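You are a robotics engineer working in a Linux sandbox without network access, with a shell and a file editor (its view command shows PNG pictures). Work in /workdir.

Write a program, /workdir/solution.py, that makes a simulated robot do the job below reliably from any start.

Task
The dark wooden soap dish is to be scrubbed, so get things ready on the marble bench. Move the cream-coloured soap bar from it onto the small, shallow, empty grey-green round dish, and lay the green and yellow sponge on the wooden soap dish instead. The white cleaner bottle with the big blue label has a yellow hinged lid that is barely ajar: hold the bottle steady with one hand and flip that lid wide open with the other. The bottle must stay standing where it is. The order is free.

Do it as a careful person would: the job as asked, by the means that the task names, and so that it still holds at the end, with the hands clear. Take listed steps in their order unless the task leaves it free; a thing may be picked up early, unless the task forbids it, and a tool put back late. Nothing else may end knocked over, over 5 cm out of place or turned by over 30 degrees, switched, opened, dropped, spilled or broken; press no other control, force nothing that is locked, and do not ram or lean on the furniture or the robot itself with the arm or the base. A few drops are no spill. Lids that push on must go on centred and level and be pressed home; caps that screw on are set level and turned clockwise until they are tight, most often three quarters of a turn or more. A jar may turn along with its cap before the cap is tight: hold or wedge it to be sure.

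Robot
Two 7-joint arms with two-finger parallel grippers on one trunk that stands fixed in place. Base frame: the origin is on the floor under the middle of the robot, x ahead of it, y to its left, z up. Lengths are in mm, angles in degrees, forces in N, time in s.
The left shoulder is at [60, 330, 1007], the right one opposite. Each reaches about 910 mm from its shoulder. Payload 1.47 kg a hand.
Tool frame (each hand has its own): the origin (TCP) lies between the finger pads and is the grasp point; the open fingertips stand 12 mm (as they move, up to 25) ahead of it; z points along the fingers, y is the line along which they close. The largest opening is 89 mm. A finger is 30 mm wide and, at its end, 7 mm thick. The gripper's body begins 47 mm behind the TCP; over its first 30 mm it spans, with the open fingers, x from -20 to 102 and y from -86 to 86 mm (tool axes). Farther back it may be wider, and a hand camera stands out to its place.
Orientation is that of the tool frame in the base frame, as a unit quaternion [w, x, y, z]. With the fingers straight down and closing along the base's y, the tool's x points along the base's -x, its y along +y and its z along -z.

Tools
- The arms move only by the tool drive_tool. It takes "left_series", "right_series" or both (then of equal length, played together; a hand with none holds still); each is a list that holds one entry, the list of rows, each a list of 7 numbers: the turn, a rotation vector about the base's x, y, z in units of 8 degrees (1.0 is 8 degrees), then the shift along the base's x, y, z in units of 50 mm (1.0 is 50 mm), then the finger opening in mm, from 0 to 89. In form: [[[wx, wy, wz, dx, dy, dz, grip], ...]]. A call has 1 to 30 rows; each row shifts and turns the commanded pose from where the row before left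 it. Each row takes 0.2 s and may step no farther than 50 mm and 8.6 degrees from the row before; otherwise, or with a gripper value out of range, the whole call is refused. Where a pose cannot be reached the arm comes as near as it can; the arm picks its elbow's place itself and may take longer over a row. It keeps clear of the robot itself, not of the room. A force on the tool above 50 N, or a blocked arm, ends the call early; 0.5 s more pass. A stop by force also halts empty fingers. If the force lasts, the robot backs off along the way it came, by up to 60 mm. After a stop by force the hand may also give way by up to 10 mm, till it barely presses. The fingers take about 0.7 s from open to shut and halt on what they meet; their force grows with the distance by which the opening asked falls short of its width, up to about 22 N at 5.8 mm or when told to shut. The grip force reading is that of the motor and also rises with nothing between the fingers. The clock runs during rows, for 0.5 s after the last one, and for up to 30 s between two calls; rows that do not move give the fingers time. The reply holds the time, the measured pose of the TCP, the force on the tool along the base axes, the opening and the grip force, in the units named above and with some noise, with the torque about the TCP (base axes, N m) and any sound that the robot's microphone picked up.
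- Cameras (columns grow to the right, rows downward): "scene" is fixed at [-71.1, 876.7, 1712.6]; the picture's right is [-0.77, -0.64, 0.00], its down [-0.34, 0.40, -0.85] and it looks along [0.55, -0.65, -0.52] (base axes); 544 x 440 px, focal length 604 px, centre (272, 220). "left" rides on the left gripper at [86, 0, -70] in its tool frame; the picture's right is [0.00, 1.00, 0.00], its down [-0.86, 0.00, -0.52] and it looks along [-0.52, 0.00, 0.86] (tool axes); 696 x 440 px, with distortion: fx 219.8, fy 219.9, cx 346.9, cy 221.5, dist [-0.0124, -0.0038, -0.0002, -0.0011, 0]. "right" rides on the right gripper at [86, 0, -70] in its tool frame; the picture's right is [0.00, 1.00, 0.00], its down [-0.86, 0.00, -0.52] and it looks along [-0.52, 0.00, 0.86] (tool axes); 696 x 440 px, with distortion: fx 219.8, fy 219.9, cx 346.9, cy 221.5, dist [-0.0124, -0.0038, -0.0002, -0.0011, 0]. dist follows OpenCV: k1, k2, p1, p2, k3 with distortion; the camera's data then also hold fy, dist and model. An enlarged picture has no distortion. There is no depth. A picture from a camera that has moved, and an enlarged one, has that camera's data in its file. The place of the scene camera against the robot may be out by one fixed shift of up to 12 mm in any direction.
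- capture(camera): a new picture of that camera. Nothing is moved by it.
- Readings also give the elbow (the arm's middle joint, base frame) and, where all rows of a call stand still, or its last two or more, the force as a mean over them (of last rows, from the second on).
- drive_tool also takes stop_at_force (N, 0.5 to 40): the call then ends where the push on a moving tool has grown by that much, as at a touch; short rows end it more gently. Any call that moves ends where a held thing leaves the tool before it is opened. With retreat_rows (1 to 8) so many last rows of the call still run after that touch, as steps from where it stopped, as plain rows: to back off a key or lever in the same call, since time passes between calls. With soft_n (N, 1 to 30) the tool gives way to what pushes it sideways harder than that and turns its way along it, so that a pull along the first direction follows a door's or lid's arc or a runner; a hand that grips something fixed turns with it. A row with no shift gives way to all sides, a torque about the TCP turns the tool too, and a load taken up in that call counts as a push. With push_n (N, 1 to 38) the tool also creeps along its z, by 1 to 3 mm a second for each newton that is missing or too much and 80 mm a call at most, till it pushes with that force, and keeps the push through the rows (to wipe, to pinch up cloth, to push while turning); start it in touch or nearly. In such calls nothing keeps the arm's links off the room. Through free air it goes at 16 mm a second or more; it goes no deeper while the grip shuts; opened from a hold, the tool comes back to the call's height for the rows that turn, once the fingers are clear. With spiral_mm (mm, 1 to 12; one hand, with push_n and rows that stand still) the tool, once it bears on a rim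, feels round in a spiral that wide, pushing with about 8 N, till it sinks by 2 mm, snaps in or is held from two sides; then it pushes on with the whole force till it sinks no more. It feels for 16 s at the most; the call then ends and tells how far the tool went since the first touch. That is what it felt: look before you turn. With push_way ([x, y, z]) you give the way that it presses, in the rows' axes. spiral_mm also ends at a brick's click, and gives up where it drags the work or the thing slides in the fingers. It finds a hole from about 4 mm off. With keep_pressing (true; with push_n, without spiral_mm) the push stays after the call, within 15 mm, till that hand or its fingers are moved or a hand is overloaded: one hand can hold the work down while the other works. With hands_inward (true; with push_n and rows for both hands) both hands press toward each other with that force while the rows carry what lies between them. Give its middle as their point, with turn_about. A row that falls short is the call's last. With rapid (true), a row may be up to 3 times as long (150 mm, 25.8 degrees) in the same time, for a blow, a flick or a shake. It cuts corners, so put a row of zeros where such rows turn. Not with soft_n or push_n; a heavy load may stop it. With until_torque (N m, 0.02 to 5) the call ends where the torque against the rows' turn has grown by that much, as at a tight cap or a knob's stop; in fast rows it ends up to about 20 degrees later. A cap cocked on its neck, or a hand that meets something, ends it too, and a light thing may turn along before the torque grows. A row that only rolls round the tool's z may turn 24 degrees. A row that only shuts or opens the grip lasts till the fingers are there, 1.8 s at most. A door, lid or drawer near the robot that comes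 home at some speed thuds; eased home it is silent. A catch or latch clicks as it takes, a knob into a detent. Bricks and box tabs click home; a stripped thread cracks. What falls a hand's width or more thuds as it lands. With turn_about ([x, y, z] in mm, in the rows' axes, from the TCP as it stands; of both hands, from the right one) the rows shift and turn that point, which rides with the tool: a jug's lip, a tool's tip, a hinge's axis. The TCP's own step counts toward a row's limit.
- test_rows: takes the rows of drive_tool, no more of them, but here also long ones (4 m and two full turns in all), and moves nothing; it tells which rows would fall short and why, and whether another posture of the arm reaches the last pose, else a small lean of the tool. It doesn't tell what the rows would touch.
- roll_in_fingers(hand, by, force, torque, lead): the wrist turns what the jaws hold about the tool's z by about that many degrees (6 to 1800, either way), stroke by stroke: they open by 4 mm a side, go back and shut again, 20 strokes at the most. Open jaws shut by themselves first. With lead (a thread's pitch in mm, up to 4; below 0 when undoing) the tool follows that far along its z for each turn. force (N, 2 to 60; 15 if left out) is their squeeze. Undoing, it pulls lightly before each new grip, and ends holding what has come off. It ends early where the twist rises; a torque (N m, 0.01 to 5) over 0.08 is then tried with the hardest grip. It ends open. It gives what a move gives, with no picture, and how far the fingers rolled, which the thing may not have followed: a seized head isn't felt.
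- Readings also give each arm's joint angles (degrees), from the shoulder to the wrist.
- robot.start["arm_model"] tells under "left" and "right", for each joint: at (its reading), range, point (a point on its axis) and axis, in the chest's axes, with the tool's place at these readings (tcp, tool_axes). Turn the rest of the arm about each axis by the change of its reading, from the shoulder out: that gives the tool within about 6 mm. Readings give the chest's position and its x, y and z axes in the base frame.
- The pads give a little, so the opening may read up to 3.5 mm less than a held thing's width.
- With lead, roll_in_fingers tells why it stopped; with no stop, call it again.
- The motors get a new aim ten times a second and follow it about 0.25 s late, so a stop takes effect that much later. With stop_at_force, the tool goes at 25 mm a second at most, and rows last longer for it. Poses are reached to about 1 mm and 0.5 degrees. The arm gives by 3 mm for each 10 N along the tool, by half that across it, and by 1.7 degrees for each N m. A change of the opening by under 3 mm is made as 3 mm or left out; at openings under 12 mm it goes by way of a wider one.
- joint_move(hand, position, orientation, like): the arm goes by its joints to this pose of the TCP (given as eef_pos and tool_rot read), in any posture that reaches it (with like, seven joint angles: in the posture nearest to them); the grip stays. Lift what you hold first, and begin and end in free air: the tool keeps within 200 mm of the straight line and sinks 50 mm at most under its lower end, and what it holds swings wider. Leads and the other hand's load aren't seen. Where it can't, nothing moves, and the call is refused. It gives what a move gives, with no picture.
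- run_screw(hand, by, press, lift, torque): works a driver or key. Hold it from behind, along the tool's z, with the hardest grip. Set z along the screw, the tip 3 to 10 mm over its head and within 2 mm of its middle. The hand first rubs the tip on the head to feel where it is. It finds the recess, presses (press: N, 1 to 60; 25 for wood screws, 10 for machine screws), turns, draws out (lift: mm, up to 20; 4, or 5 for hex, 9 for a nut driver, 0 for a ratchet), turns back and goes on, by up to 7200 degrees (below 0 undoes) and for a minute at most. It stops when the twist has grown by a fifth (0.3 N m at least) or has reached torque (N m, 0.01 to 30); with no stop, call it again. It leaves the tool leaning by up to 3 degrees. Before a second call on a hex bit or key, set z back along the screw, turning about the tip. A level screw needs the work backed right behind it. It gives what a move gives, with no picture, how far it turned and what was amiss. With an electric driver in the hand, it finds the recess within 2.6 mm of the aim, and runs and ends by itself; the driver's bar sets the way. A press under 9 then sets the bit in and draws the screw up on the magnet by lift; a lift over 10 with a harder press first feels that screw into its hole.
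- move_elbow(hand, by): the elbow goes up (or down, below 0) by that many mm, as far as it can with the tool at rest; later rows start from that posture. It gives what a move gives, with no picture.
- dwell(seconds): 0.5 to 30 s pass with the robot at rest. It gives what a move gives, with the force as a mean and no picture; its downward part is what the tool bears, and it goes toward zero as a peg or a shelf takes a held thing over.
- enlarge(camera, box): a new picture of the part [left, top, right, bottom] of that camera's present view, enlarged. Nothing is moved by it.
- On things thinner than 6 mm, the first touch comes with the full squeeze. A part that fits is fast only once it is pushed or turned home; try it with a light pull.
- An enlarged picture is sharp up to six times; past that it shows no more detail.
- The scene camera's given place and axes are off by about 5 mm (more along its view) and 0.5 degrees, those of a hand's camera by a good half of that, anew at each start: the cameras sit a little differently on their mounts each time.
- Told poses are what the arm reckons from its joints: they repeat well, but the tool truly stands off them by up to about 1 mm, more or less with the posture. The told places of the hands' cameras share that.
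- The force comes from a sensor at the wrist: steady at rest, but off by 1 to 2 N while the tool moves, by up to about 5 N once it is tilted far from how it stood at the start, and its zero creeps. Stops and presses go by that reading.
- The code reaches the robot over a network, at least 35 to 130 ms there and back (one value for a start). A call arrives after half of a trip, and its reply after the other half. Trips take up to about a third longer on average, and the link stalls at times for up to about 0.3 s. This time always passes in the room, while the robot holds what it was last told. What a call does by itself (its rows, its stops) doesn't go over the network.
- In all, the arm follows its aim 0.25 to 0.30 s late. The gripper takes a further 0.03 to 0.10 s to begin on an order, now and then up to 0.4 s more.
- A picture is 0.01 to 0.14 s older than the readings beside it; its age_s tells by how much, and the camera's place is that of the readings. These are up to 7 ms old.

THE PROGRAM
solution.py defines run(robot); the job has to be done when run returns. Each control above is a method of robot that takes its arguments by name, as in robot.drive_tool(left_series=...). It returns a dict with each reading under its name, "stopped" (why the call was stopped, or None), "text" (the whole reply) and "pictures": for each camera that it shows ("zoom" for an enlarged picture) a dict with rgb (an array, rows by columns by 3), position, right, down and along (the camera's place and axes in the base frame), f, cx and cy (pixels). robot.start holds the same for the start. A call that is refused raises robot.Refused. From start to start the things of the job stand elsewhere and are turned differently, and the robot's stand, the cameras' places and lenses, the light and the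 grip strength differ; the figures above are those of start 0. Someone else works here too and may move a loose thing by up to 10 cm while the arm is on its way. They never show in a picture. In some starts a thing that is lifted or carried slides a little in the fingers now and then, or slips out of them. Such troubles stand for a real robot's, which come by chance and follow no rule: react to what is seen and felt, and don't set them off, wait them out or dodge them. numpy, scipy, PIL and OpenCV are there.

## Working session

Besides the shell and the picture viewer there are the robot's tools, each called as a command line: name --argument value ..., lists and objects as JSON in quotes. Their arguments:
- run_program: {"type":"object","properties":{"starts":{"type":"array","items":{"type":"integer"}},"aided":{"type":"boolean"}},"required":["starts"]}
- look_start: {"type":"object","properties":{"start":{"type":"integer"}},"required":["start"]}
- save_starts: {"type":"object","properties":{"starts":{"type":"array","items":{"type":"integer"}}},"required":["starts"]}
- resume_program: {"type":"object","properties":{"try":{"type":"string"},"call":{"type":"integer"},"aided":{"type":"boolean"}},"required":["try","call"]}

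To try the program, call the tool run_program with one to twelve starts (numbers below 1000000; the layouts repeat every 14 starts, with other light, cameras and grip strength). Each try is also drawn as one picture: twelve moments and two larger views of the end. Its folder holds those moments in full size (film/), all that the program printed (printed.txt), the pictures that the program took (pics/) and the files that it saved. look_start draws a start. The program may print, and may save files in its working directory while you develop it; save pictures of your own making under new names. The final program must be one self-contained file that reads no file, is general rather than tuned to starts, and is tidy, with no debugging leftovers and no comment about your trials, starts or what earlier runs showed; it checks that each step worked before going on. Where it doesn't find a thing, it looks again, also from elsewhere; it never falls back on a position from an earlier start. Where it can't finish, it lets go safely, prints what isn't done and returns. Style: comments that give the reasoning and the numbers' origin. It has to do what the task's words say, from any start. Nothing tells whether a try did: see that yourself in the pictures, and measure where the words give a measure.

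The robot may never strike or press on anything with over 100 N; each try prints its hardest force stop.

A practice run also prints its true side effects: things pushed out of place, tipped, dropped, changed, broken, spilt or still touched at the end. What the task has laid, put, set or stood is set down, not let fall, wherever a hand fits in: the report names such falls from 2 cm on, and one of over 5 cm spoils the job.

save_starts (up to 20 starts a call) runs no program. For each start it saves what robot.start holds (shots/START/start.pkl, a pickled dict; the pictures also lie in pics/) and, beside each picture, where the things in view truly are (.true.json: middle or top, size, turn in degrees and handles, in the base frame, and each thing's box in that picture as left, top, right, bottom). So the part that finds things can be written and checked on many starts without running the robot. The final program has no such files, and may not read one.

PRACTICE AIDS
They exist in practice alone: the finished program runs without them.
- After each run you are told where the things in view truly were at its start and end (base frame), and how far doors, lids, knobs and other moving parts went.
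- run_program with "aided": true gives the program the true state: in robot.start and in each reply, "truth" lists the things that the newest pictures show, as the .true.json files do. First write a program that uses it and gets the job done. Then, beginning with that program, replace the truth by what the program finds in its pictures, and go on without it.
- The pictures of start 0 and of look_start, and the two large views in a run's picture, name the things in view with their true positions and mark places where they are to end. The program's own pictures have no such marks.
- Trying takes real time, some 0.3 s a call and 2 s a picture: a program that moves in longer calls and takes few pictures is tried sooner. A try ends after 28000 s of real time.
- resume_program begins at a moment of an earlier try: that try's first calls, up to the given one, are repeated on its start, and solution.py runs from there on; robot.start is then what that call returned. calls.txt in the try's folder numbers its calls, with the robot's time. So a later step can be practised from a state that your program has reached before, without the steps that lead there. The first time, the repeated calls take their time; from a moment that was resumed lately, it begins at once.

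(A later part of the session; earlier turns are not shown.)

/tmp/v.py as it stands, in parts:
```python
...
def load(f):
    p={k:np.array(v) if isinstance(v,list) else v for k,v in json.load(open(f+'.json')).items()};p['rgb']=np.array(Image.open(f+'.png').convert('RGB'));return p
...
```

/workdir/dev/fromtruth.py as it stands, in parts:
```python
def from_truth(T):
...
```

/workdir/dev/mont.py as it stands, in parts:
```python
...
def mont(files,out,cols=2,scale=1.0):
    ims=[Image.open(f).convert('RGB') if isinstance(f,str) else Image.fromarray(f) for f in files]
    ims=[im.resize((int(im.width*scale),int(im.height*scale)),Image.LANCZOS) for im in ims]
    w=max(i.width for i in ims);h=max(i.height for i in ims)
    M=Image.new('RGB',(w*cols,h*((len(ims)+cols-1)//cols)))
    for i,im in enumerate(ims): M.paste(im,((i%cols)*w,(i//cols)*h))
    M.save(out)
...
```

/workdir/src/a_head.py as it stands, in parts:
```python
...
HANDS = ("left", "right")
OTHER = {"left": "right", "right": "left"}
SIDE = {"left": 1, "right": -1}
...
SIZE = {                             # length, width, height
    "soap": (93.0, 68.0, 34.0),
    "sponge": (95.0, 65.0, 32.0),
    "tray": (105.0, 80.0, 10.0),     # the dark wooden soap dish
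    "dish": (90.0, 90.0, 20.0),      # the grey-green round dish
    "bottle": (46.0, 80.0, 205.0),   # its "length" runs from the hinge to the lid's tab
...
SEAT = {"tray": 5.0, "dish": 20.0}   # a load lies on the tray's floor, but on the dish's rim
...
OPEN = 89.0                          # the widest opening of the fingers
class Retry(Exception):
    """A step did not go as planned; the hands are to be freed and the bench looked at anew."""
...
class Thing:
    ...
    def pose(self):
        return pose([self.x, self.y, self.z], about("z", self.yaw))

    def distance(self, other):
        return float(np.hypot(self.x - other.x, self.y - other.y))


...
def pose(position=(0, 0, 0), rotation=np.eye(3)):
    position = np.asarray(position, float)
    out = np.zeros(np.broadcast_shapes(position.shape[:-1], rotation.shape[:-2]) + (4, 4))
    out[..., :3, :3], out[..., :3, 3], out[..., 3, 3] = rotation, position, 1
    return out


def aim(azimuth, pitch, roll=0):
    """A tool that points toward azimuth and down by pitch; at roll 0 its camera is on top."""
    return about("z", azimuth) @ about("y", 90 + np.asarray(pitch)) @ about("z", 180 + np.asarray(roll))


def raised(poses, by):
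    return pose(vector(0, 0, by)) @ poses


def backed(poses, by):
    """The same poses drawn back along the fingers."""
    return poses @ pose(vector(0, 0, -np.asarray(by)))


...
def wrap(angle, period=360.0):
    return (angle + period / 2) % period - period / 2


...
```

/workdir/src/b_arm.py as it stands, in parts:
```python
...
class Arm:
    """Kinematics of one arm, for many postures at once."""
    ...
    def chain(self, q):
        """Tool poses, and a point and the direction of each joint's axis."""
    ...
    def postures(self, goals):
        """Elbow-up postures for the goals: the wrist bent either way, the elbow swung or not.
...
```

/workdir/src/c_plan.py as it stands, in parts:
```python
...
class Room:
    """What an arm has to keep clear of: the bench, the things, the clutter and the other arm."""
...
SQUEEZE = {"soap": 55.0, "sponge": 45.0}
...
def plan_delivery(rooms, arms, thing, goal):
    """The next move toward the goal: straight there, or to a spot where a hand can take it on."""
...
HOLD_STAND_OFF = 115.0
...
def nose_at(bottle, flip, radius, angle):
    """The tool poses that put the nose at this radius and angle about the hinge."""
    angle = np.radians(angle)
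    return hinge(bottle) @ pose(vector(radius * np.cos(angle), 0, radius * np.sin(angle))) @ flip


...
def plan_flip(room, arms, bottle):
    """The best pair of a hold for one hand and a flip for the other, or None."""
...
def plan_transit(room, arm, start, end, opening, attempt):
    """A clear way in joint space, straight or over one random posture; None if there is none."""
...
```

```bash
cd /workdir && cat src/c_plan.py
```

```text
# ---------------------------------------------------------------- planning

def box_gap(balls, frame, centre, size):
    """The least distance from the balls (last axis but one) to a box given in frame."""
    local = (balls[..., :3] - frame[:3, 3]) @ frame[:3, :3] - centre
    outside = np.maximum(np.abs(local) - np.array(size) / 2, 0)
    return (np.sqrt((outside * outside).sum(-1)) - balls[..., 3]).min(-1)


def ball_gap(balls, others):
    a, b = balls[..., :3].astype(np.float32), others[:, :3].astype(np.float32)
    squares = (a * a).sum(-1)[..., None] + (b * b).sum(-1) - 2 * a @ b.T
    return ((np.sqrt(np.maximum(squares, 0)) - others[:, 3].astype(np.float32)).min(-1) - balls[..., 3]).min(-1)


def boxes(thing):
    """Boxes (name, centre, size; in the thing's frame) that hold it."""
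    length, width, height = SIZE[thing.name]
    if thing.name != "bottle":
        return [(thing.name, (0, 0, height / 2), (length, width, height))]
    # The bottle narrows to its neck from 150 mm up. A raised lid stands up to 45 mm over
    # the hinge and, wide open, reaches 42 mm behind it.
    back, top = (25, 230) if thing.lid < 30 else (62, 235 if thing.lid > 130 else 252)
    return [("bottle", (0, 0, 82), (length, width, 164)), ("bottle", (0, 0, 172), (42, 56, 16)),
            ("neck", (0, 0, 192), (40, 40, 26)),
            ("lid", ((25 - back) / 2, 0, (195 + top) / 2), (25 + back, 42, top - 195))]


@dataclass
class Leg:
    """A stretch of a planned motion, for many candidates at once."""
    poses: np.ndarray                # steps x candidates x 4 x 4
    opening: float
    touches: tuple = ()              # what the fingers and the load may come close to
    load: np.ndarray = None          # candidates x balls x 4, in the tool frame


@dataclass
class Room:
    """What an arm has to keep clear of: the bench, the things, the clutter and the other arm."""
    things: dict
    clutter: object
    other_arm: np.ndarray = None     # its balls
    ignored: tuple = ()

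    # The gap that must be kept, and the gap from which on nothing more is gained. The tall
    # bottle would topple, so it gets more room than the flat things.
    GAPS = {"bottle": (7, 45), "lid": (9, 45), "arm": (20, 70), "clutter": (-15, 35)}
    FLAT = (3, 22)

    def gaps(self, balls, skip=()):
        if "bench" not in skip:
            yield "bench", (balls[..., 2] - balls[..., 3]).min(-1) - BENCH_Z
        for thing in self.things.values():
            for name, centre, size in boxes(thing):
                if name not in skip + self.ignored:
                    yield name, box_gap(balls, thing.pose, centre, size)
        if self.clutter is not None:
            yield "clutter", self.clutter.gap(balls)
        if self.other_arm is not None:
            yield "arm", ball_gap(balls, self.other_arm)

    def crowding(self, arm, q, opening, touches=(), load=None):
        """Per obstacle, how much too near the arm comes: 0 with room to spare, 1 at the limit."""
        body, fingers = arm.balls(q, opening)
        if load is not None:
            tool = arm.chain(q)[0]
            fingers = np.concatenate(
                [fingers, np.concatenate([carried(tool, load[..., :3]), load[..., 3:]], -1)], -2)
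        out = {}
        for name, gap in [*self.gaps(body), *self.gaps(fingers, touches)]:
            least, ample = self.GAPS.get(name, self.FLAT)
            out[name] = np.maximum(out.get(name, 0), (ample - gap) / (ample - least))
        return out

    def rate(self, arm, index, q, legs):
        """Follow candidates (index) through the legs from postures q.

        Returns the rows of q that get through, their costs and their last postures.
        """
        rows, cost, worst = np.arange(len(q)), np.zeros(len(q)), {}
        for leg in legs:
            for goals in leg.poses:
                if not len(rows):
                    return rows, cost[rows], q
                before = q
                q, good = arm.solve(goals[index[rows]], q, 4)
                step = np.abs(q - before).max(1)
                good &= arm.allowed(q) & (step < 45)       # a larger step is a wrist flipping over
                # A stretched elbow and a straight wrist both make the arm's answer uncertain.
                near = {"stretch": (60 - q[:, 3]) / 25, "straight": (22 - np.abs(q[:, 5])) / 22}
                near.update(self.crowding(arm, q, leg.opening, leg.touches,
                                          None if leg.load is None else leg.load[index[rows]]))
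                for name, value in near.items():
                    seen = worst.setdefault(name, np.zeros(len(cost)))
                    seen[rows] = np.maximum(seen[rows], value)
                    good &= value <= 1
                cost[rows] += step / 400
                rows, q = rows[good], q[good]
        for name, seen in worst.items():
            cost += (3 if name in self.GAPS else 1) * seen ** 2
        return rows, cost[rows], q


@dataclass
class Plan:
    hand: str
    cost: float
    posture: np.ndarray              # the joint angles in which to begin
    grasp: np.ndarray = None         # the tool's pose in the thing's frame
    way: np.ndarray = None           # the tool poses through which a load is carried
    goal: Thing = None


STAND_OFF = 110.0                    # a hand looks at its work from this far back along the fingers
SQUEEZE = {"soap": 55.0, "sponge": 45.0}


def grasps(name):
    """Grasps across the width, leaning along the length by up to 50 degrees for more reach."""
    azimuth, lean, roll = combinations((0, 180), np.arange(0, 51, 10), (0, 180))
    # The fingers' lowest corner stays 9 mm over the underside, and so 4 mm over the tray's rim.
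    sunk = fingertip(SQUEEZE[name] if name == "sponge" else SIZE[name][1])
    height = 9 + sunk * np.cos(np.radians(lean)) + 15.5 * np.sin(np.radians(lean))
    return pose(vector(0, 0, height), aim(azimuth, 90 - lean, roll)), lean / 100


def carry_ways(rng, thing, goal, count):
    """Random ways for the thing to the goal: lifted, over two points, and above the goal.

    What slips from a low hand lands softly where it was, so height costs, and so does
    coming near the bench's edge. Returns poses (4 x count), the goal's yaws and the costs.
    """
    if np.isnan(goal.yaw):
        turn = rng.uniform(-180, 180, count)
    else:
        turn = wrap(goal.yaw - thing.yaw, 180) + 180 * rng.choice([-1, 0, 0, 1], count)
    low = max(thing.z + 20, goal.z + 15, BENCH_Z + 30)
    height = low + rng.choice([0, 0, 0, 0, 25, 90, 230], count)
    start, end = np.array([thing.x, thing.y]), np.array([goal.x, goal.y])
    spread = rng.choice([0, 0.1, 0.25], count)[:, None] * (thing.distance(goal) + 100)
    detour = rng.normal(size=(count, 2)) * spread
    poses, least_x = [], min(thing.x, goal.x)
    for share, z in ((0, low), (1 / 3, height), (2 / 3, height), (1, low)):
        xy, yaw = np.tile(start + share * (end - start), (count, 1)), thing.yaw + share * turn
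        if 0 < share < 1:
            xy += detour + rng.normal(size=(count, 2)) * spread / 2
            yaw += rng.normal(size=count) * spread[:, 0] / 5
        least_x = np.minimum(least_x, xy[:, 0])
        poses.append(pose(vector(xy[:, 0], xy[:, 1], z), about("z", yaw)))
    poses = np.array(poses)
    length = np.linalg.norm(np.diff(poses[..., :3, 3], axis=0), axis=-1).sum(0)
    cost = length / 500 + (height - low) / 40 + (np.maximum(0, BENCH_FRONT + 55 - least_x) / 22) ** 2
    return poses, thing.yaw + turn, cost


def plan_carry(room, arm, thing, goal, grasp, postures, base_cost, count):
    """The best way to carry the thing, held in one of the grasps, and set it down at the goal.

    Returns the cost, the number of the grasp, the tool's way and the goal, or None.
    """
    rng = np.random.default_rng(0)
    pick = rng.integers(len(postures), size=count)
    way, yaw, cost = carry_ways(rng, thing, goal, count)
    way = way @ grasp[pick]
    down = pose([goal.x, goal.y, goal.z], about("z", yaw)) @ grasp[pick]
    load = placed(np.linalg.inv(grasp[pick]), load_balls(thing.name))
    steps = int(np.clip(thing.distance(goal) / 130 + 2, 3, 6))
    held, close = SQUEEZE[thing.name], (thing.name, "bench", "tray", "dish")
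    legs = [Leg(way[:1], held, close, load)]
    legs += [Leg(between(a, b, steps), held, (thing.name,), load) for a, b in zip(way, way[1:])]
    legs += [Leg(down[None], held, close, load), Leg(between(down, backed(down, 80), 2), OPEN, close)]
    others = replace(room, ignored=(thing.name,))
    rows, rated, _ = others.rate(arm, np.arange(count), postures[pick], legs)
    if not len(rows):
        return None
    total = rated + cost[rows] + base_cost[pick[rows]]
    best = rows[total.argmin()]
    return total.min(), pick[best], way[:, best], replace(goal, yaw=yaw[best])


def plan_move(room, arm, hand, thing, goal, count=1500):
    """Choose grasp, posture and way together, since the grasp decides how far the arm reaches."""
    grasp, cost = grasps(thing.name)
    at = thing.pose @ grasp
    index, first = arm.postures(backed(at, STAND_OFF))
    legs = [Leg(between(backed(at, STAND_OFF), at, 3), OPEN, (thing.name, "bench", "tray", "dish"))]
    rows, rated, q = room.rate(arm, index, first, legs)
    if not len(rows):
        return None
    index, first = index[rows], first[rows]
    found = plan_carry(room, arm, thing, goal, grasp[index], q, rated + cost[index], count)
    if found is None:
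        return None
    total, row, way, goal = found
    return Plan(hand, total, first[row], grasp[index[row]], way, goal)


def resting_places(room, thing, goal):
    """Bare spots where the thing could change hands, those with the least detour first."""
    rng = np.random.default_rng(0)
    x = rng.uniform(BENCH_FRONT + 60, BENCH_FRONT + 290, 400)
    y = rng.uniform(min(thing.y, goal.y) - 100, max(thing.y, goal.y) + 60, 400)
    yaw = rng.uniform(-90, 90, 400)
    balls = placed(pose(vector(x, y, BENCH_Z), about("z", yaw)), load_balls(thing.name))
    gap = np.min([gap for _, gap in room.gaps(balls, (thing.name, "bench"))], 0)
    detour = np.hypot(x - thing.x, y - thing.y) + np.hypot(x - goal.x, y - goal.y)
    # Both arms reach best near the middle.
    order = np.argsort(detour + 0.5 * np.abs(y) + rng.uniform(0, 150, 400))
    return [Thing(thing.name, x[i], y[i], BENCH_Z, yaw[i]) for i in order if gap[i] > 25]


def plan_delivery(rooms, arms, thing, goal):
    """The next move toward the goal: straight there, or to a spot where a hand can take it on."""
    def best_move(start, end, count):
        plans = [plan_move(replace(rooms[hand], things={**rooms[hand].things, thing.name: start}),
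                           arms[hand], hand, start, end, count) for hand in HANDS]
        return min(filter(None, plans), key=lambda plan: plan.cost, default=None)

    best = best_move(thing, goal, 3000)
    least = best.cost if best else np.inf
    relay = 1.5                      # the cost of setting down and picking up once more
    for spot in resting_places(replace(rooms["left"], other_arm=None), thing, goal)[:40]:
        if least < 4.5:
            break
        second = best_move(spot, goal, 500)
        if second and second.cost + relay + 0.7 < least:
            first = best_move(thing, spot, 500)
            if first and first.cost + relay + second.cost < least:
                best, least = first, first.cost + relay + second.cost
    return best


HOLD_STAND_OFF = 115.0


def holds():
    """Grasps on the bottle's straight part, across its thickness or, less gladly, its width."""
    azimuth, pitch, roll, height = combinations((0, 90, 180, 270), (0, 15, 30), (0, 180), (90, 125))
    wide = azimuth % 180 == 0
    # Across the thickness the TCP stops short of the middle, to keep the palm off the bottle.
    short = np.where(wide, 0, 12) + pitch / 2
    tool = pose(vector(0, 0, height), aim(azimuth, pitch, roll))
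    return pose(about("z", azimuth) @ vector(-short, 0, 0)[..., None] @ [1]) @ tool, 2.5 * wide + pitch / 60


def hinge(bottle):
    """The hinge's frame: x toward the shut lid's tab, y along the hinge, z up."""
    return bottle.pose @ pose([-CAP_RADIUS, 0, HINGE_HEIGHT])


def flips():
    """Ways to use one finger of the open hand as a spatula under the lid.

    Its pad faces up and 30 degrees toward the hinge, and an edge of it, the nose, goes into
    the gap: the tip when the hand comes from the front, a long edge when it comes from the
    side. Coming from the front the finger has to slope down, to pass over the cap later.
    Returns the tool poses with the nose at the hinge, and their costs.
    """
    side, extra, finger = combinations(np.arange(-120, 121, 15), (-12, 0, 10), (-1, 1))
    pitch = np.maximum(0, 32 * np.cos(np.radians(side)) + extra)
    z = aim(180 + side, pitch)[..., 2]
    normal = np.array([-0.5, 0, 0.866])
    normal = normal - z * (z @ normal)[:, None]
    y = -finger[:, None] * normal / np.linalg.norm(normal, axis=1, keepdims=True)
    rotation = np.stack([np.cross(y, z), y, z], -1)
    inward = -rotation[:, 0, [0, 2]] / np.linalg.norm(rotation[:, 0, [0, 2]], axis=1, keepdims=True)
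    nose = vector(15.5 * np.clip(inward[:, 0] / 0.7, -1, 1), finger * OPEN / 2,
                  fingertip(OPEN) - 8 * np.clip(1 - inward[:, 1] / 0.7, 0, 1))
    return pose(rotation=rotation) @ pose(-nose), np.maximum(0, np.abs(side) - 60) / 40 + np.abs(extra) / 30


def nose_at(bottle, flip, radius, angle):
    """The tool poses that put the nose at this radius and angle about the hinge."""
    angle = np.radians(angle)
    return hinge(bottle) @ pose(vector(radius * np.cos(angle), 0, radius * np.sin(angle))) @ flip


def flip_ready(bottle, flip):
    """Where the flipping hand waits and looks: in front of the gap and well back from it."""
    return backed(nose_at(bottle, flip, 58, 9), 60)


def rate_flips(room, arm, bottle, flip, index, q):
    sweep = np.array([nose_at(bottle, flip, r, a) for r, a in ((58, 9), (34, 16), (31, 60), (31, 100), (31, 145))])
    away = raised(sweep[-1], 45)
    legs = [Leg(np.array([*sweep, away, backed(away, 70)]), OPEN, ("neck",))]
    return replace(room, ignored=("lid",)).rate(arm, index, q, legs)


def plan_flip(room, arms, bottle):
    """The best pair of a hold for one hand and a flip for the other, or None."""
    (hold, hold_cost), (flip, flip_cost) = holds(), flips()
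    alone, best = replace(room, other_arm=None), None
    for holder in HANDS:
        flipper, at = OTHER[holder], bottle.pose @ hold
        index, first = arms[holder].postures(backed(at, HOLD_STAND_OFF))
        legs = [Leg(between(backed(at, HOLD_STAND_OFF), at, 3), OPEN, ("bottle",))]
        rows, rated, held = alone.rate(arms[holder], index, first, legs)
        rated = rated + hold_cost[index[rows]]
        which, ready = arms[flipper].postures(flip_ready(bottle, flip))
        usable = rate_flips(alone, arms[flipper], bottle, flip, which, ready)[0]
        which, ready = which[usable], ready[usable]
        for k in np.argsort(rated)[:12]:
            both = replace(room, other_arm=np.concatenate(arms[holder].balls(held[k], 60)))
            ok, cost, _ = rate_flips(both, arms[flipper], bottle, flip, which, ready)
            cost = cost + flip_cost[which[ok]] + rated[k]
            if len(ok) and (best is None or cost.min() < best[0].cost):
                row = ok[cost.argmin()]
                best = (Plan(holder, cost.min(), first[rows[k]], hold[index[rows[k]]]),
                        Plan(flipper, cost.min(), ready[row], flip[which[row]]))
    return best


def plan_transit(room, arm, start, end, opening, attempt):
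    """A clear way in joint space, straight or over one random posture; None if there is none."""
    rng = np.random.default_rng(attempt)
    spread = rng.uniform(0.1, 1, (300, 1)) * [25, 30, 20, 25, 40, 40, 40]
    via = (start + end) / 2 + rng.normal(size=(300, 7)) * spread
    via[:, 1] -= rng.uniform(0, 30, 300)                   # leaning back lifts the hand
    via[0] = (start + end) / 2
    via = np.clip(via, np.minimum(arm.low, start), np.maximum(arm.high, start))
    share = np.linspace(0, 1, 11)[1:, None, None]
    q = np.concatenate([start + share * (via - start), via + share * (end - via)])
    ends = room.crowding(arm, np.array([start, end]), opening)
    cost = (np.abs(via - start).max(1) + np.abs(end - via).max(1)) / 200
    cost[0] -= 0.15 if attempt == 0 else -9
    for name, value in room.crowding(arm, q, opening).items():
        value = value.max(0).clip(0)
        cost += np.where(value > max(0.8, ends[name].max() + 0.02), np.inf, 3 * value ** 2)
    if not np.isfinite(cost.min()):
        return None
    return [start, end] if cost.argmin() == 0 else [start, via[cost.argmin()], end]
```

```bash
cd /workdir && cat solution.py tru.py dev/fromtruth.py dev/offline.py dev/mont.py /tmp/t.py; ls runs
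```

```text
import numpy as np
from scipy.spatial.transform import Rotation as Rot
def quat(R):
    x,y,z,w=Rot.from_matrix(R).as_quat(); return [w,x,y,z]
def mat(q): return Rot.from_quat([q[1],q[2],q[3],q[0]]).as_matrix()
def frame(z,xh):
    z=np.array(z,float);z/=np.linalg.norm(z);x=np.array(xh,float);x-=z*(x@z);x/=np.linalg.norm(x);return np.c_[x,np.cross(z,x),z]
def proj(p,X):
    d=np.array(X)-p['position'];return p['cx']+p['f']*(d@p['right'])/(d@p['along']),p['cy']+p['f']*(d@p['down'])/(d@p['along'])
class Arm:
    def __init__(s,start,hand):
        m=start['arm_model'][hand]; c=np.array(start['chest position']); A=np.array(start['chest axes']).T
        s.q0=np.array(m['at']); s.lo,s.hi=np.array(m['range']).T
        s.pt=np.array(m['point'])@A.T+c; s.ax=np.array(m['axis'])@A.T; s.ax/=np.linalg.norm(s.ax,axis=1)[:,None]
        s.tcp=A@m['tcp']+c; s.R0=Rot.from_matrix(A@np.array(m['tool_axes']).T).as_matrix()
        s.K=np.array([np.cross(np.eye(3),a) for a in s.ax])
    def fk(s,q):
        q=np.radians(np.atleast_2d(q)-s.q0); n=len(q)
        R=np.tile(np.eye(3),(n,1,1)); t=np.zeros((n,3)); P=[];A=[]
        for i in range(7):
            p=R@s.pt[i]+t; P.append(p); A.append(R@s.ax[i])
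            R=R@(np.eye(3)+np.sin(q[:,i])[:,None,None]*s.K[i]+(1-np.cos(q[:,i]))[:,None,None]*(s.K[i]@s.K[i]))
            t=p-R@s.pt[i]
        return R@s.tcp+t,R@s.R0,np.stack(P,1),np.stack(A,1)
    def ik(s,p,R,q,it=40,margin=3):
        q=np.array(np.atleast_2d(q),float)
        for k in range(it):
            p1,R1,P,A=s.fk(q)
            e=np.c_[p-p1,200*Rot.from_matrix(R@R1.transpose(0,2,1),).as_rotvec()]
            J=np.concatenate([np.cross(A,p1[:,None]-P),200*A],2).transpose(0,2,1)
            d=np.degrees((J.transpose(0,2,1)@np.linalg.solve(J@J.transpose(0,2,1)+100*np.eye(6),e[...,None]))[...,0])
            d*=np.minimum(1,20/(np.abs(d).max(1,keepdims=True)+1e-9))
            q=np.clip(q+d,s.lo+margin,s.hi-margin)
        return q,np.linalg.norm(e,axis=1)
    def sols(s,p,R,n=200):
        rng=np.random.default_rng(0)
        q=rng.uniform([-60,-40,-60,20,-170,-90,-170],[60,60,60,170,170,170,170],(n,7))
        q,e=s.ik(p,R,q,60); return q[e<.5]
    def best(s,p,R):
        q=s.sols(p,R)
        if not len(q): return None
        return q[np.argmin(np.abs(q[:,2])+.3*np.abs(q[:,4])+.1*np.abs(q[:,6])+.1*np.abs(q[:,0]))]
def tool(az,pitch,roll):
    az,pitch=np.radians([az,pitch])
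    z=[np.cos(az)*np.cos(pitch),np.sin(az)*np.cos(pitch),-np.sin(pitch)]
    x=[np.cos(az)*np.sin(pitch),np.sin(az)*np.sin(pitch),np.cos(pitch)]
    return frame(z,x)@Rot.from_euler('z',roll,degrees=True).as_matrix()
import pickle
def run(robot):
    out={}
    A={h:Arm(robot.start,h) for h in ('left','right')}
    S=dict(robot.start)
    T={t['name']:t for t in S['truth']}
    def zoom(cam,pic,X,mm):
        u,v=proj(pic,X); h=mm*pic['f']/((np.array(X)-pic['position'])@pic['along'])
        return robot.enlarge(camera=cam,box=[int(max(u-h*1.2,0)),int(max(v-h,0)),int(min(u+h*1.2,pic['rgb'].shape[1])),int(min(v+h,440))])['pictures']['zoom']
    def jq(hand,q,n=1):
        for qq in np.linspace(S[hand+'_joint angles'],q,n+1)[1:]:
            p,R=A[hand].fk(qq)[:2]
            S.update(robot.joint_move(hand=hand,position=list(p[0]),orientation=quat(R[0]),like=list(qq)))
    for h,s in (('left',1),('right',-1)):
        jq(h,A[h].best(np.array([470,200*s,1220.]),tool(0,50,0)),3); print(S[h+'_joint angles'])
    for h in A:
        p=robot.capture(camera=h)['pictures'][h]; out[h]=p
        out[h+'_fingers']=robot.enlarge(camera=h,box=[217,230,477,394])['pictures']['zoom']
        out[h+'_bottle']=zoom(h,p,T['cream cleaner']['centre']+np.array([0,0,30]),125)
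    out['sponge']=zoom('left',out['left'],T['sponge']['centre'],90)
    out['soap']=zoom('right',out['right'],T['soap bar']['centre'],90)
    out['dish']=zoom('right',out['right'],T['trinket dish']['centre'],90)
    out['scene']=robot.capture(camera='scene')['pictures']['scene']
    out['S']={k:v for k,v in S.items() if k!='pictures'};out['T']=T
    pickle.dump(out,open('survey.pkl','wb'))
import json,pickle,sys
import numpy as np
def truth(s):
    d={}
    for c in ('scene','left','right'):
        for t in json.load(open(f'shots/{s}/pics/000_{c}.true.json'))['things']:
            d.setdefault(t['name'],dict(t,seen=[]))['seen'].append(c)
    return d
if __name__=='__main__':
  for s in map(int,sys.argv[1:]):
    st=pickle.load(open(f'shots/{s}/start.pkl','rb'))
    print('==',s,st['left_eef_pos'],st['right_eef_pos'],st['chest position'],st['pictures']['scene']['position'],st['pictures']['scene']['f'], st['pictures']['left']['f'])
    for n,t in sorted(truth(s).items()):
        print('  ',n,{k:v for k,v in t.items() if k not in('name','box','tilt','moves','shut_open')})
def from_truth(T):
    out={}
    for n,t in T.items():
        k={'soap bar':'soap','trinket dish':'dish','soap dish':'tray','cream cleaner':'bottle','sponge':'sponge'}.get(n)
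        if not k: continue
        x,y,z=t['centre']
        if k=='sponge':
            c=np.array(t['corners'])[:,:2];e=[c[1]-c[0],c[2]-c[1]];e=max(e,key=np.linalg.norm)
            out[k]=Thing(k,x,y,z-16,np.degrees(np.arctan2(e[1],e[0])))
        else:
            out[k]=Thing(k,x,y,t['foot_top_z'][0],t['yaw']-90)
    if 'bottle' in out and 'cream cleaner flip lid' in T: out['bottle'].lid=T['cream cleaner flip lid']['now']
    return out
import sys,pickle,time
sys.path.insert(0,'/workdir')
exec(''.join(open('/workdir/src/'+f).read() for f in ('a_head.py','b_arm.py','c_plan.py')))
from tru import truth
np.set_printoptions(precision=1,suppress=True,linewidth=200)
exec(open('/workdir/dev/fromtruth.py').read())
def desc(P):
    z=P[:3,2]; return 'az %.0f pitch %.0f cam %s'%(np.degrees(np.arctan2(z[1],z[0])),np.degrees(np.arcsin(-z[2])),P[:3,0].round(1))
import sys
from PIL import Image
def mont(files,out,cols=2,scale=1.0):
    ims=[Image.open(f).convert('RGB') if isinstance(f,str) else Image.fromarray(f) for f in files]
    ims=[im.resize((int(im.width*scale),int(im.height*scale)),Image.LANCZOS) for im in ims]
    w=max(i.width for i in ims);h=max(i.height for i in ims)
    M=Image.new('RGB',(w*cols,h*((len(ims)+cols-1)//cols)))
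    for i,im in enumerate(ims): M.paste(im,((i%cols)*w,(i//cols)*h))
    M.save(out)
if __name__=='__main__':
    mont(sys.argv[3:],'/tmp/m.png',int(sys.argv[1]),float(sys.argv[2]))
exec(open('dev/offline.py').read())
for s in range(14):
    st=pickle.load(open(f'shots/{s}/start.pkl','rb'));A={h:Arm(st,h) for h in HANDS}
    T=from_truth(truth(s));room=Room(T,None,None);print('==',s,'front',wrap(T['bottle'].yaw))
    for name,to in (('soap','dish'),('sponge','tray')):
        d=T[to];goal=Thing(name,d.x,d.y,d.z+SEAT[to],d.yaw if to=='tray' else np.nan)
        for k in range(3):
            t=time.time();p=plan_delivery(dict(left=room,right=room),A,T[name],goal)
            if not p: print('FAIL',time.time()-t);break
            if name=='sponge':print(' ',name,p.hand,'%.1f %.1fs'%(p.cost,time.time()-t),desc(T[name].pose@p.grasp),'->',desc(p.goal.pose@p.grasp),p.way[1:,:3,3].round().ravel())
            T[name]=p.goal
            if p.goal.distance(goal)<1:break
    t=time.time();r=plan_flip(room,A,T['bottle'])
    if r: print('  hold',r[0].hand,'%.1f %.1fs'%(r[0].cost,time.time()-t),desc(r[0].grasp),r[0].grasp[:3,3],'flip',desc(r[1].grasp))
003_start0
004_start0
005_start0
006_start0
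007_start0
008_start0
009_start0
010_start0
011_start0
011_start1
011_start2
011_start3
011_start4
011_start5
011_start6
```

```bash
cd /workdir && python - <<'E'
import pickle,numpy as np
from dev.mont import mont
d=pickle.load(open('runs/011_start3/survey.pkl','rb'))
print(d.keys())
mont([d[k]['rgb'] for k in ('left','right','left_bottle','right_bottle','sponge','soap')],'/tmp/m.png',2,1.0)
for n,t in d['T'].items(): print(n,{k:v for k,v in t.items() if k!='name'})
print({k:v for k,v in d['left'].items() if k!='rgb'})
E
```

```text
dict_keys(['left', 'left_fingers', 'left_bottle', 'right', 'right_fingers', 'right_bottle', 'sponge', 'soap', 'dish', 'scene', 'S', 'T'])
soap bar {'centre': [630.0, -250.0, 862.0], 'size': [68.0, 93.0, 34.0], 'yaw': 0.0, 'tilt': 0, 'foot_top_z': [845.0, 879.0]}
trinket dish {'centre': [782.0, -317.0, 850.0], 'size': [90.0, 88.0, 20.0], 'yaw': 29.0, 'tilt': 0, 'foot_top_z': [840.0, 860.0]}
sponge {'centre': [641.0, 232.0, 856.0], 'corners': [[640.0, 286.0, 869.0], [591.0, 252.0, 843.0], [642.0, 178.0, 843.0], [691.0, 212.0, 857.0]], 'top_z': 872.0}
soap dish {'centre': [630.0, -250.0, 845.0], 'size': [80.0, 105.0, 10.0], 'yaw': 0.0, 'tilt': 0, 'foot_top_z': [840.0, 850.0]}
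cream cleaner {'centre': [626.0, -2.0, 943.0], 'size': [80.0, 46.0, 205.0], 'yaw': 42.0, 'tilt': 0, 'foot_top_z': [840.0, 1045.0]}
cream cleaner flip lid {'centre': [625.0, 0.0, 1057.0], 'handles': [[639.0, -16.0, 1061.0]], 'moves': 'turns', 'axis': [-0.74, -0.67, 0.0], 'pivot': [613.0, 13.0, 1047.0], 'now': 20.0, 'shut_open': [0.0, 150.0]}
{'position': array([ 491.2,  200.2, 1328.9]), 'right': array([ 2.2e-03, -1.0e+00, -7.0e-04]), 'down': array([-0.9886, -0.002 , -0.1504]), 'along': array([ 0.1504,  0.0011, -0.9886]), 'f': 219.8, 'cx': 346.9, 'cy': 221.5, 'fy': 219.9, 'dist': array([-0.0124, -0.0038, -0.0002, -0.0011,  0.    ]), 'model': 'radial', 'age_s': 0.041}
```

View /tmp/m.png

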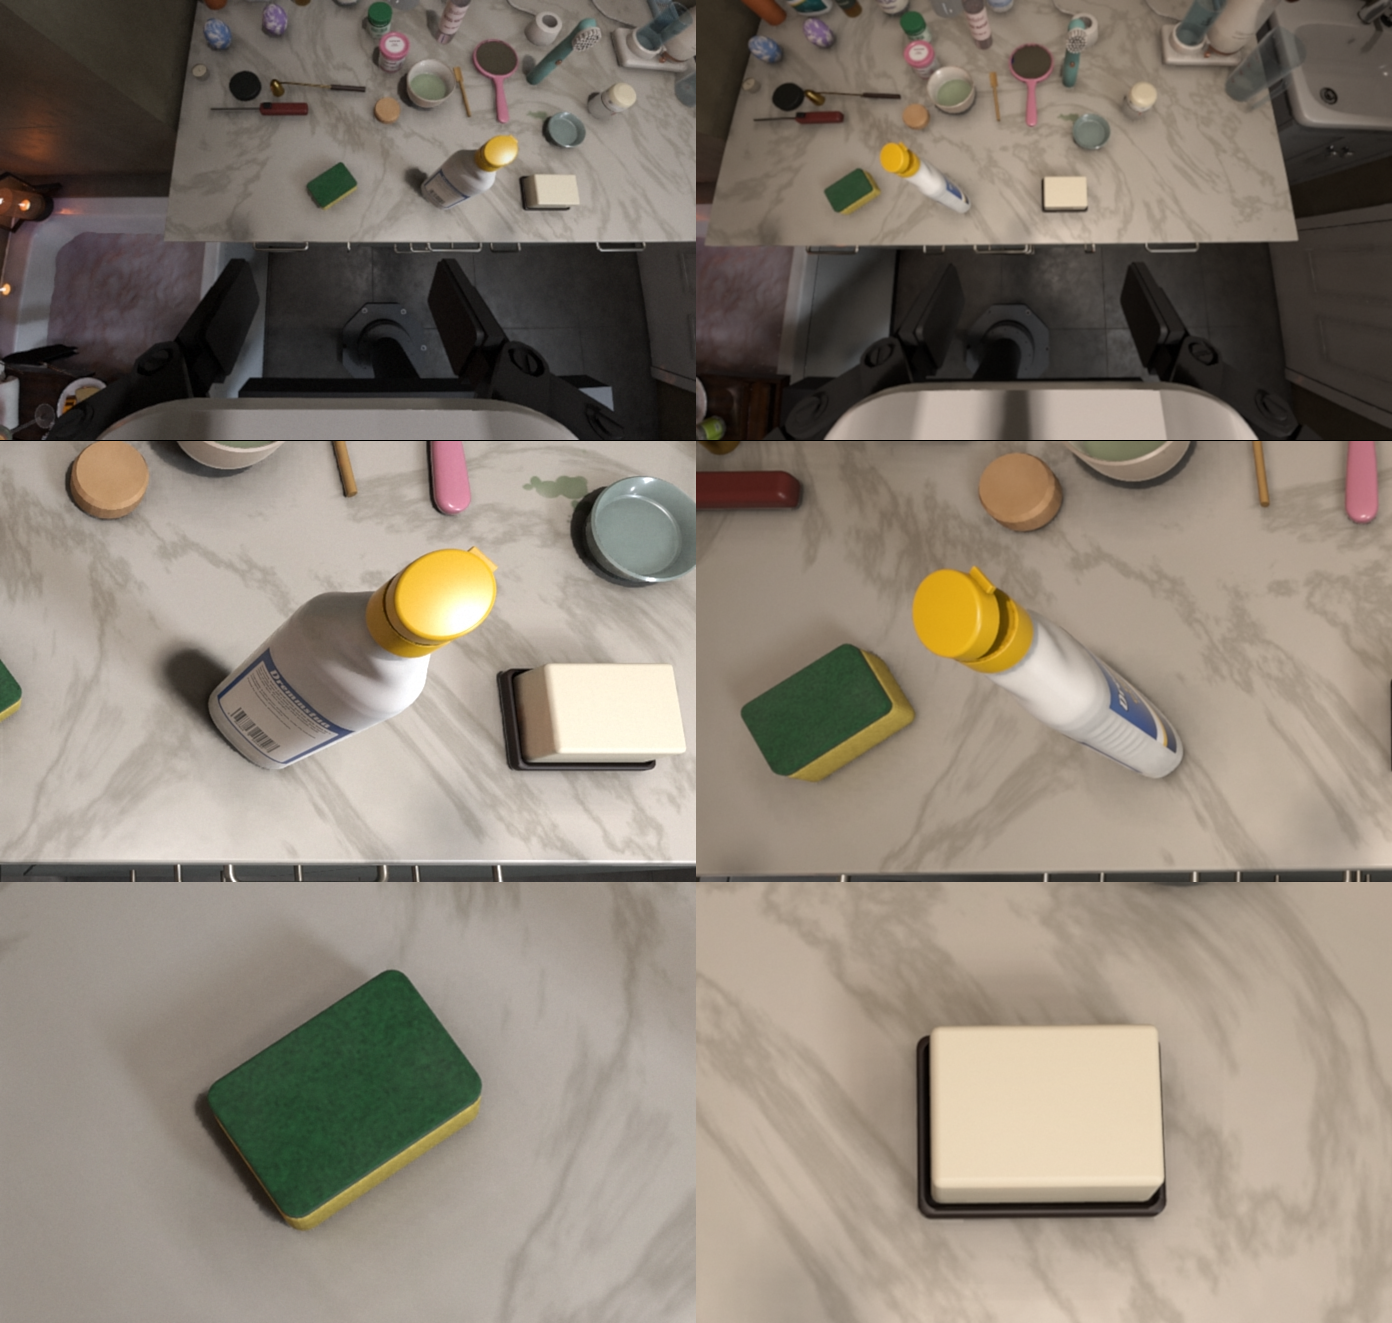

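```bash
cd /workdir && cat > src/e_act.py <<'E'
# ---------------------------------------------------------------- moving

class Hands:
    """The two arms with their newest readings."""

    def __init__(self, robot):
        self.robot, self.readings = robot, dict(robot.start)
        self.arms = {hand: Arm(robot.start, hand) for hand in HANDS}
        self.asked = {hand: OPEN for hand in HANDS}

    def call(self, control, **arguments):
        reply = getattr(self.robot, control)(**arguments)
        self.readings.update(reply)
        return reply

    def tool(self, hand):
        w, x, y, z = self.readings[hand + "_tool_rot"]
        return pose(self.readings[hand + "_eef_pos"], Rotation.from_quat([x, y, z, w]).as_matrix())

    def joints(self, hand):
        return np.array(self.readings[hand + "_joint angles"])

    def width(self, hand):
        return self.readings[hand + "_gripper_width"]

    def balls(self, hand):
        return np.concatenate(self.arms[hand].balls(self.joints(hand), min(self.width(hand), OPEN)))

    def play(self, hand, rows, **options):
        """Run the rows, 30 to a call; returns why they were stopped, or None."""
        for first in range(0, len(rows), 30):
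            series = {hand + "_series": [[[float(v) for v in row] for row in rows[first:first + 30]]]}
            stopped = self.call("drive_tool", **series, **options)["stopped"]
            if stopped:
                return stopped
        return None

    def drive(self, hand, goals, step=25.0, **options):
        """Move straight from goal to goal, by at most step mm and 6 degrees a row."""
        rows, at = [], self.tool(hand)
        for goal in goals:
            shift = goal[:3, 3] - at[:3, 3]
            turn = Rotation.from_matrix(goal[:3, :3] @ at[:3, :3].T).as_rotvec(degrees=True)
            count = int(max(np.linalg.norm(shift) / step, np.linalg.norm(turn) / 6)) + 1
            rows += count * [[*turn / count / 8, *shift / count / 50, self.asked[hand]]]
            at = goal
        # The arm follows 0.3 s late; a still row lets it arrive before it is read.
        return self.play(hand, rows + [[0] * 6 + [self.asked[hand]]], **options)

    def reach(self, hand, goals, step=25.0, **options):
        """Drive to where nothing should be in the way, and make sure that the hand got there."""
        stopped = self.drive(hand, goals, step, **options)
        miss = np.linalg.norm(self.tool(hand)[:3, 3] - goals[-1][:3, 3])
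        if stopped or miss > 5:
            raise Retry(f"the {hand} hand stopped {miss:.0f} mm short ({stopped})")

    def grip(self, hand, *openings):
        self.asked[hand] = openings[-1]
        self.play(hand, [[0] * 6 + [opening] for opening in (*openings, openings[-1])])

    def swing(self, hand, postures):
        """Go through the postures by the joints; returns whether the arm kept to them.

        Short pieces leave joint_move no reason to choose a way or a posture of its own.
        """
        for start, end in zip(postures, postures[1:]):
            for q in np.linspace(start, end, int(np.abs(end - start).max() / 40) + 2)[1:]:
                tool = self.arms[hand].chain(q)[0]
                x, y, z, w = Rotation.from_matrix(tool[:3, :3]).as_quat().tolist()
                try:
                    reply = self.call("joint_move", hand=hand, position=tool[:3, 3].tolist(),
                                      orientation=[w, x, y, z], like=q.tolist())
                except self.robot.Refused as e:
                    LOG("refused", q, e)
                    return False
                if reply["stopped"]:
                    raise Retry(f"the {hand} arm was stopped on its way ({reply['stopped']})")
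                if np.abs(self.joints(hand) - q).max() > 20:
                    LOG("strayed", q, self.joints(hand))
                    return False
        return True


# ---------------------------------------------------------------- the job

class Job:
    def __init__(self, robot):
        self.hands = Hands(robot)
        self.arms = self.hands.arms
        self.eyes = Eyes(self.hands)
        self.things, self.clutter = {}, None
        self.lookout = {hand: self.posture(hand, (470, 200, 1220), 0, 50) for hand in HANDS}
        self.parked = {hand: self.posture(hand, (420, 420, 1220), -20, 45) for hand in HANDS}

    def posture(self, hand, position, azimuth, pitch):
        """The plainest posture for a pose that is given for the left hand and mirrored for the right."""
        goal = pose(np.multiply(position, [1, SIDE[hand], 1]), aim(azimuth * SIDE[hand], pitch))
        q = self.arms[hand].postures(goal[None])[1]
        return q[np.abs(q[:, [2, 4, 6]]).sum(1).argmin()]

    def room(self, hand):
        return Room(self.things, self.clutter, self.hands.balls(OTHER[hand]))

    def transit(self, hand, posture):
        for attempt in range(6):
            start = self.hands.joints(hand)
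            if np.abs(start - posture).max() < 5:
                return
            way = plan_transit(self.room(hand), self.arms[hand], start, posture, OPEN, attempt)
            LOG("transit", hand, attempt, None if way is None else np.array(way).round().tolist())
            if way is not None and self.hands.swing(hand, way):
                return
        raise Retry(f"no clear way for the {hand} arm")

    def survey(self):
        for hand in HANDS:
            self.transit(hand, self.lookout[hand])
        self.things = self.eyes.survey()

    def check(self, hand, name):
        """Measure the thing anew from this hand; plans made for it hold only if it has stayed put."""
        known = self.things[name]
        seen = self.eyes.measure(hand, known, self.things)
        if seen is None:
            raise Retry(f"the {name} is not where it was")
        self.things[name] = seen
        if seen.distance(known) > 15 or abs(seen.yaw - known.yaw) > 15:
            raise Retry(f"the {name} has been moved")
        return seen

    def approach(self, hand, name, grasp, *stops):
        """Close in on the grasp, with a fresh look at the thing before each stretch."""
        for back in stops:
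            goal = backed(self.check(hand, name).pose @ grasp, back)
            self.hands.reach(hand, [goal], stop_at_force=6)

    def seat(self, name, onto):
        under = self.things[onto]
        return Thing(name, under.x, under.y, under.z + SEAT[onto], under.yaw if onto == "tray" else np.nan)

    def deliver(self, name, onto):
        rooms = {hand: Room(self.things, self.clutter,
                            np.concatenate(self.arms[OTHER[hand]].balls(self.parked[OTHER[hand]], OPEN)))
                 for hand in HANDS}
        seat = self.seat(name, onto)
        plan = plan_delivery(rooms, self.arms, self.things[name], seat)
        if plan is None:
            raise Retry(f"no way to move the {name}")
        hand, hands, goal = plan.hand, self.hands, plan.goal
        LOG("plan", name, hand, round(plan.cost, 1), goal, desc(self.things[name].pose @ plan.grasp))
        self.transit(OTHER[hand], self.parked[OTHER[hand]])
        self.transit(hand, plan.posture)
        self.approach(hand, name, plan.grasp, 45, 0)
        hands.grip(hand, SIZE[name][1] + 6, SQUEEZE[name])
        LOG("gripped", hands.width(hand), hands.readings[hand + "_grasp_force"], hands.readings[hand + "_force"])
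        hands.reach(hand, [raised(hands.tool(hand), plan.way[0][2, 3] - hands.tool(hand)[2, 3])], 8)
        self.eyes.measure(hand, self.things[name], self.things, "held")
        hands.reach(hand, plan.way[1:3], 20)
        if goal.distance(seat) < 1:
            self.eyes.measure(OTHER[hand], self.things[onto], self.things, "far")
            self.check(hand, onto)
            seat = self.seat(name, onto)
            goal = replace(goal, x=seat.x, y=seat.y)
        down = goal.pose @ plan.grasp
        hands.reach(hand, [raised(down, plan.way[3][2, 3] - down[2, 3])], 20)
        self.eyes.measure(hand, goal, self.things, "held")
        stopped = hands.drive(hand, [raised(down, -3)], 2, stop_at_force=3)
        LOG("down", stopped, (hands.tool(hand) - down)[:3, 3], hands.readings[hand + "_force"], hands.width(hand))
        hands.grip(hand, OPEN)
        hands.reach(hand, [backed(hands.tool(hand), 80)], 15)
        self.things[name] = goal
        self.check(hand, name)

    def open_lid(self):
        hands = self.hands
        plans = plan_flip(Room(self.things, self.clutter), self.arms, self.things["bottle"])
        if plans is None:
            raise Retry("no way to reach the bottle with both hands")
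        hold, flip = plans
        LOG("hold", hold.hand, round(hold.cost, 1), desc(hold.grasp), hold.grasp[:3, 3], "flip", desc(flip.grasp))
        self.transit(flip.hand, self.parked[flip.hand])
        self.transit(hold.hand, hold.posture)
        self.approach(hold.hand, "bottle", hold.grasp, 55, 0)
        across = SIZE["bottle"][int(abs(hold.grasp[1, 1]) > 0.7)]
        hands.grip(hold.hand, min(across + 8, OPEN), across + 3, across - 8)
        LOG("held", hands.width(hold.hand), hands.readings[hold.hand + "_grasp_force"], hands.readings[hold.hand + "_force"])
        self.transit(flip.hand, flip.posture)
        bottle = self.check(flip.hand, "bottle")
        hands.reach(flip.hand, [nose_at(bottle, flip.grasp, 58, 9)], 15)
        bottle = self.check(flip.hand, "bottle")
        for stretch in ([(34, 16)], [(31, a) for a in range(30, 61, 10)], [(31, a) for a in range(70, 101, 10)], [(31, a) for a in range(110, 131, 10)], [(31, 137)], [(31, 143)], [(31, 149)]):
            stopped = hands.drive(flip.hand, [nose_at(bottle, flip.grasp, r, a) for r, a in stretch], 3, stop_at_force=8)
            LOG("flip", stretch[-1], stopped, hands.readings[flip.hand + "_force"], self.eyes.measure(flip.hand, bottle, self.things, "flipping"))
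        away = raised(hands.tool(flip.hand), 45)
        hands.reach(flip.hand, [away, backed(away, 70)], 15)
        LOG("lid", self.check(flip.hand, "bottle"))
        self.transit(flip.hand, self.parked[flip.hand])
        hands.grip(hold.hand, min(across + 8, OPEN), OPEN)
        hands.reach(hold.hand, [backed(hands.tool(hold.hand), HOLD_STAND_OFF)], 15)

    def undone(self):
        out = [(name, onto) for name, onto in (("soap", "dish"), ("sponge", "tray"))
               if self.things[name].distance(self.things[onto]) > 8]
        return out + [("lid", None)] * (self.things["bottle"].lid < 135)

    def free_hands(self):
        for hand in HANDS:
            if self.hands.asked[hand] < OPEN:
                self.hands.grip(hand, OPEN)
            if self.hands.tool(hand)[2, 3] < 1100:
                self.hands.drive(hand, [backed(self.hands.tool(hand), 70)], 15)


def run(robot):
    job = Job(robot)
    try:
        for _ in range(9):
            try:
                job.survey()
                undone = job.undone()
                LOG("undone", undone, job.things)
                if not undone:
                    return
                name, onto = undone[0]
                job.open_lid() if name == "lid" else job.deliver(name, onto)
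            except Retry as trouble:
                print("Starting the step again:", trouble)
                job.free_hands()
    finally:
        pickle.dump(RECORD, open("looks.pkl", "wb"))
E
cat > dev/aided_eyes.py <<'E'
import pickle
RECORD=[]
np.set_printoptions(precision=1,suppress=True,linewidth=250)
Thing.__repr__=lambda t:'%s(%.0f %.0f %.0f y%.0f%s)'%(t.name,t.x,t.y,t.z,t.yaw,' lid%.0f'%t.lid if t.name=='bottle' else '')
def LOG(*a): print(*a)
def desc(P):
    z=P[:3,2]; return 'az %.0f pitch %.0f cam %s'%(np.degrees(np.arctan2(z[1],z[0])),np.degrees(np.arcsin(-z[2])),P[:3,0].round(1))
class Eyes:
    def __init__(s,hands):
        s.h=hands; s.T={}; s.m={}
        for h in HANDS:
            p=hands.robot.start['pictures'][h]
            s.m[h]=(np.linalg.inv(hands.tool(h))@pose(p['position'],np.array([p['right'],p['down'],p['along']]).T),p)
    def rec(s,tag,hand,reply,key,name=None):
        T={t['name']:t for t in reply['truth']}
        for n,t in T.items():
            if n in s.T and n in('soap dish','trinket dish','cream cleaner') and np.linalg.norm(np.subtract(t['centre'],s.T[n]['centre']))>3: print('  !! moved',n,s.T[n]['centre'],t['centre'],reply['t'])
        s.T.update(T)
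        RECORD.append(dict(tag=tag,hand=hand,name=name,pic=reply['pictures'][key],T=dict(s.T),seen=list(T),S={k:v for k,v in s.h.readings.items() if k not in('pictures','truth','text')}))
    def zoom(s,hand,known,tag):
        M,p=s.m[hand]; C=s.h.tool(hand)@M
        X=np.array([known.x,known.y,known.z+(205 if known.name=='bottle' else 15)])
        d=(X-C[:3,3])@C[:3,:3]
        if d[2]<20: return s.rec(tag,hand,s.h.call('capture',camera=hand),hand,known.name)
        u,v=p['cx']+p['f']*d[0]/d[2],p['cy']+p['f']*d[1]/d[2]; r=100*p['f']/d[2]
        box=[int(max(u-r,0)),int(max(v-r,0)),int(min(u+r,696)),int(min(v+r,440))]
        if box[2]-box[0]<20 or box[3]-box[1]<20 or r>170: return s.rec(tag,hand,s.h.call('capture',camera=hand),hand,known.name)
        s.rec(tag,hand,s.h.call('enlarge',camera=hand,box=box),'zoom',known.name)
    def survey(s):
        for h in HANDS: s.rec('survey',h,s.h.call('capture',camera=h),h)
        things=from_truth(s.T)
        for h in HANDS: s.zoom(h,things['bottle'],'surveyzoom')
        return things
    def measure(s,hand,known,things,tag='look'):
        s.zoom(hand,known,tag)
        t=from_truth(s.T)[known.name]
        t.yaw=known.yaw+(0 if t.name=='dish' else wrap(t.yaw-known.yaw,360 if t.name=='bottle' else 180))
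        if tag=='held': print('  held',known,t,s.T['soap bar'].get('tilt') if t.name=='soap' else '')
        return t
E
cat > build_aided.sh <<'E'
cd /workdir; cat src/a_head.py src/b_arm.py src/c_plan.py dev/fromtruth.py dev/aided_eyes.py src/e_act.py > solution.py
E
sh build_aided.sh && python - <<'E'
import pickle,sys
sys.path.insert(0,'/workdir')
import solution as s, numpy as np
st=pickle.load(open('shots/0/start.pkl','rb'))
class R: start=st
j=s.Job(R); print(j.lookout,j.parked)
E
```

```text
{'left': array([ 24.5, -33.7,   0. , 122.1, -18.9,  55.7,  30.2]), 'right': array([ 24.5, -33.7,   0. , 122.1, -18.9,  55.7,  30.2])} {'left': array([ 40.2, -63.6, -35. , 128.2, -26.3,  63. ,  -8.5]), 'right': array([ 40.3, -63.6, -35. , 128.2, -26.3,  63. ,  -8.5])}
```

```bash
cd /workdir && sed -i 's/(420, 420, 1220), -20, 45/(480, 440, 1230), -10, 45/' src/e_act.py && sh build_aided.sh && python - <<'E'
import pickle,sys
sys.path.insert(0,'/workdir')
import solution as s, numpy as np
st=pickle.load(open('shots/0/start.pkl','rb'))
class R: start=st
j=s.Job(R); print(j.lookout,j.parked); print(j.arms['left'].chain(j.parked['left'])[1])
E
```

```text
{'left': array([ 24.5, -33.7,   0. , 122.1, -18.9,  55.7,  30.2]), 'right': array([ 24.5, -33.7,   0. , 122.1, -18.9,  55.7,  30.2])} {'left': array([ 31.7, -46.2, -35. , 123. , -18.2,  52.2,  -9.1]), 'right': array([ 31.7, -46.2, -35. , 123. , -18.2,  52.2,  -9.1])}
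[[  59.8  330.  1007. ]
 [  59.8  330.  1007. ]
 [-120.1  441.2 1209.7]
 [ -79.1  451.2 1240.8]
 [ 253.8  467.5 1351.5]
 [ 253.8  467.5 1351.5]
 [ 375.7  458.3 1335.9]]
```

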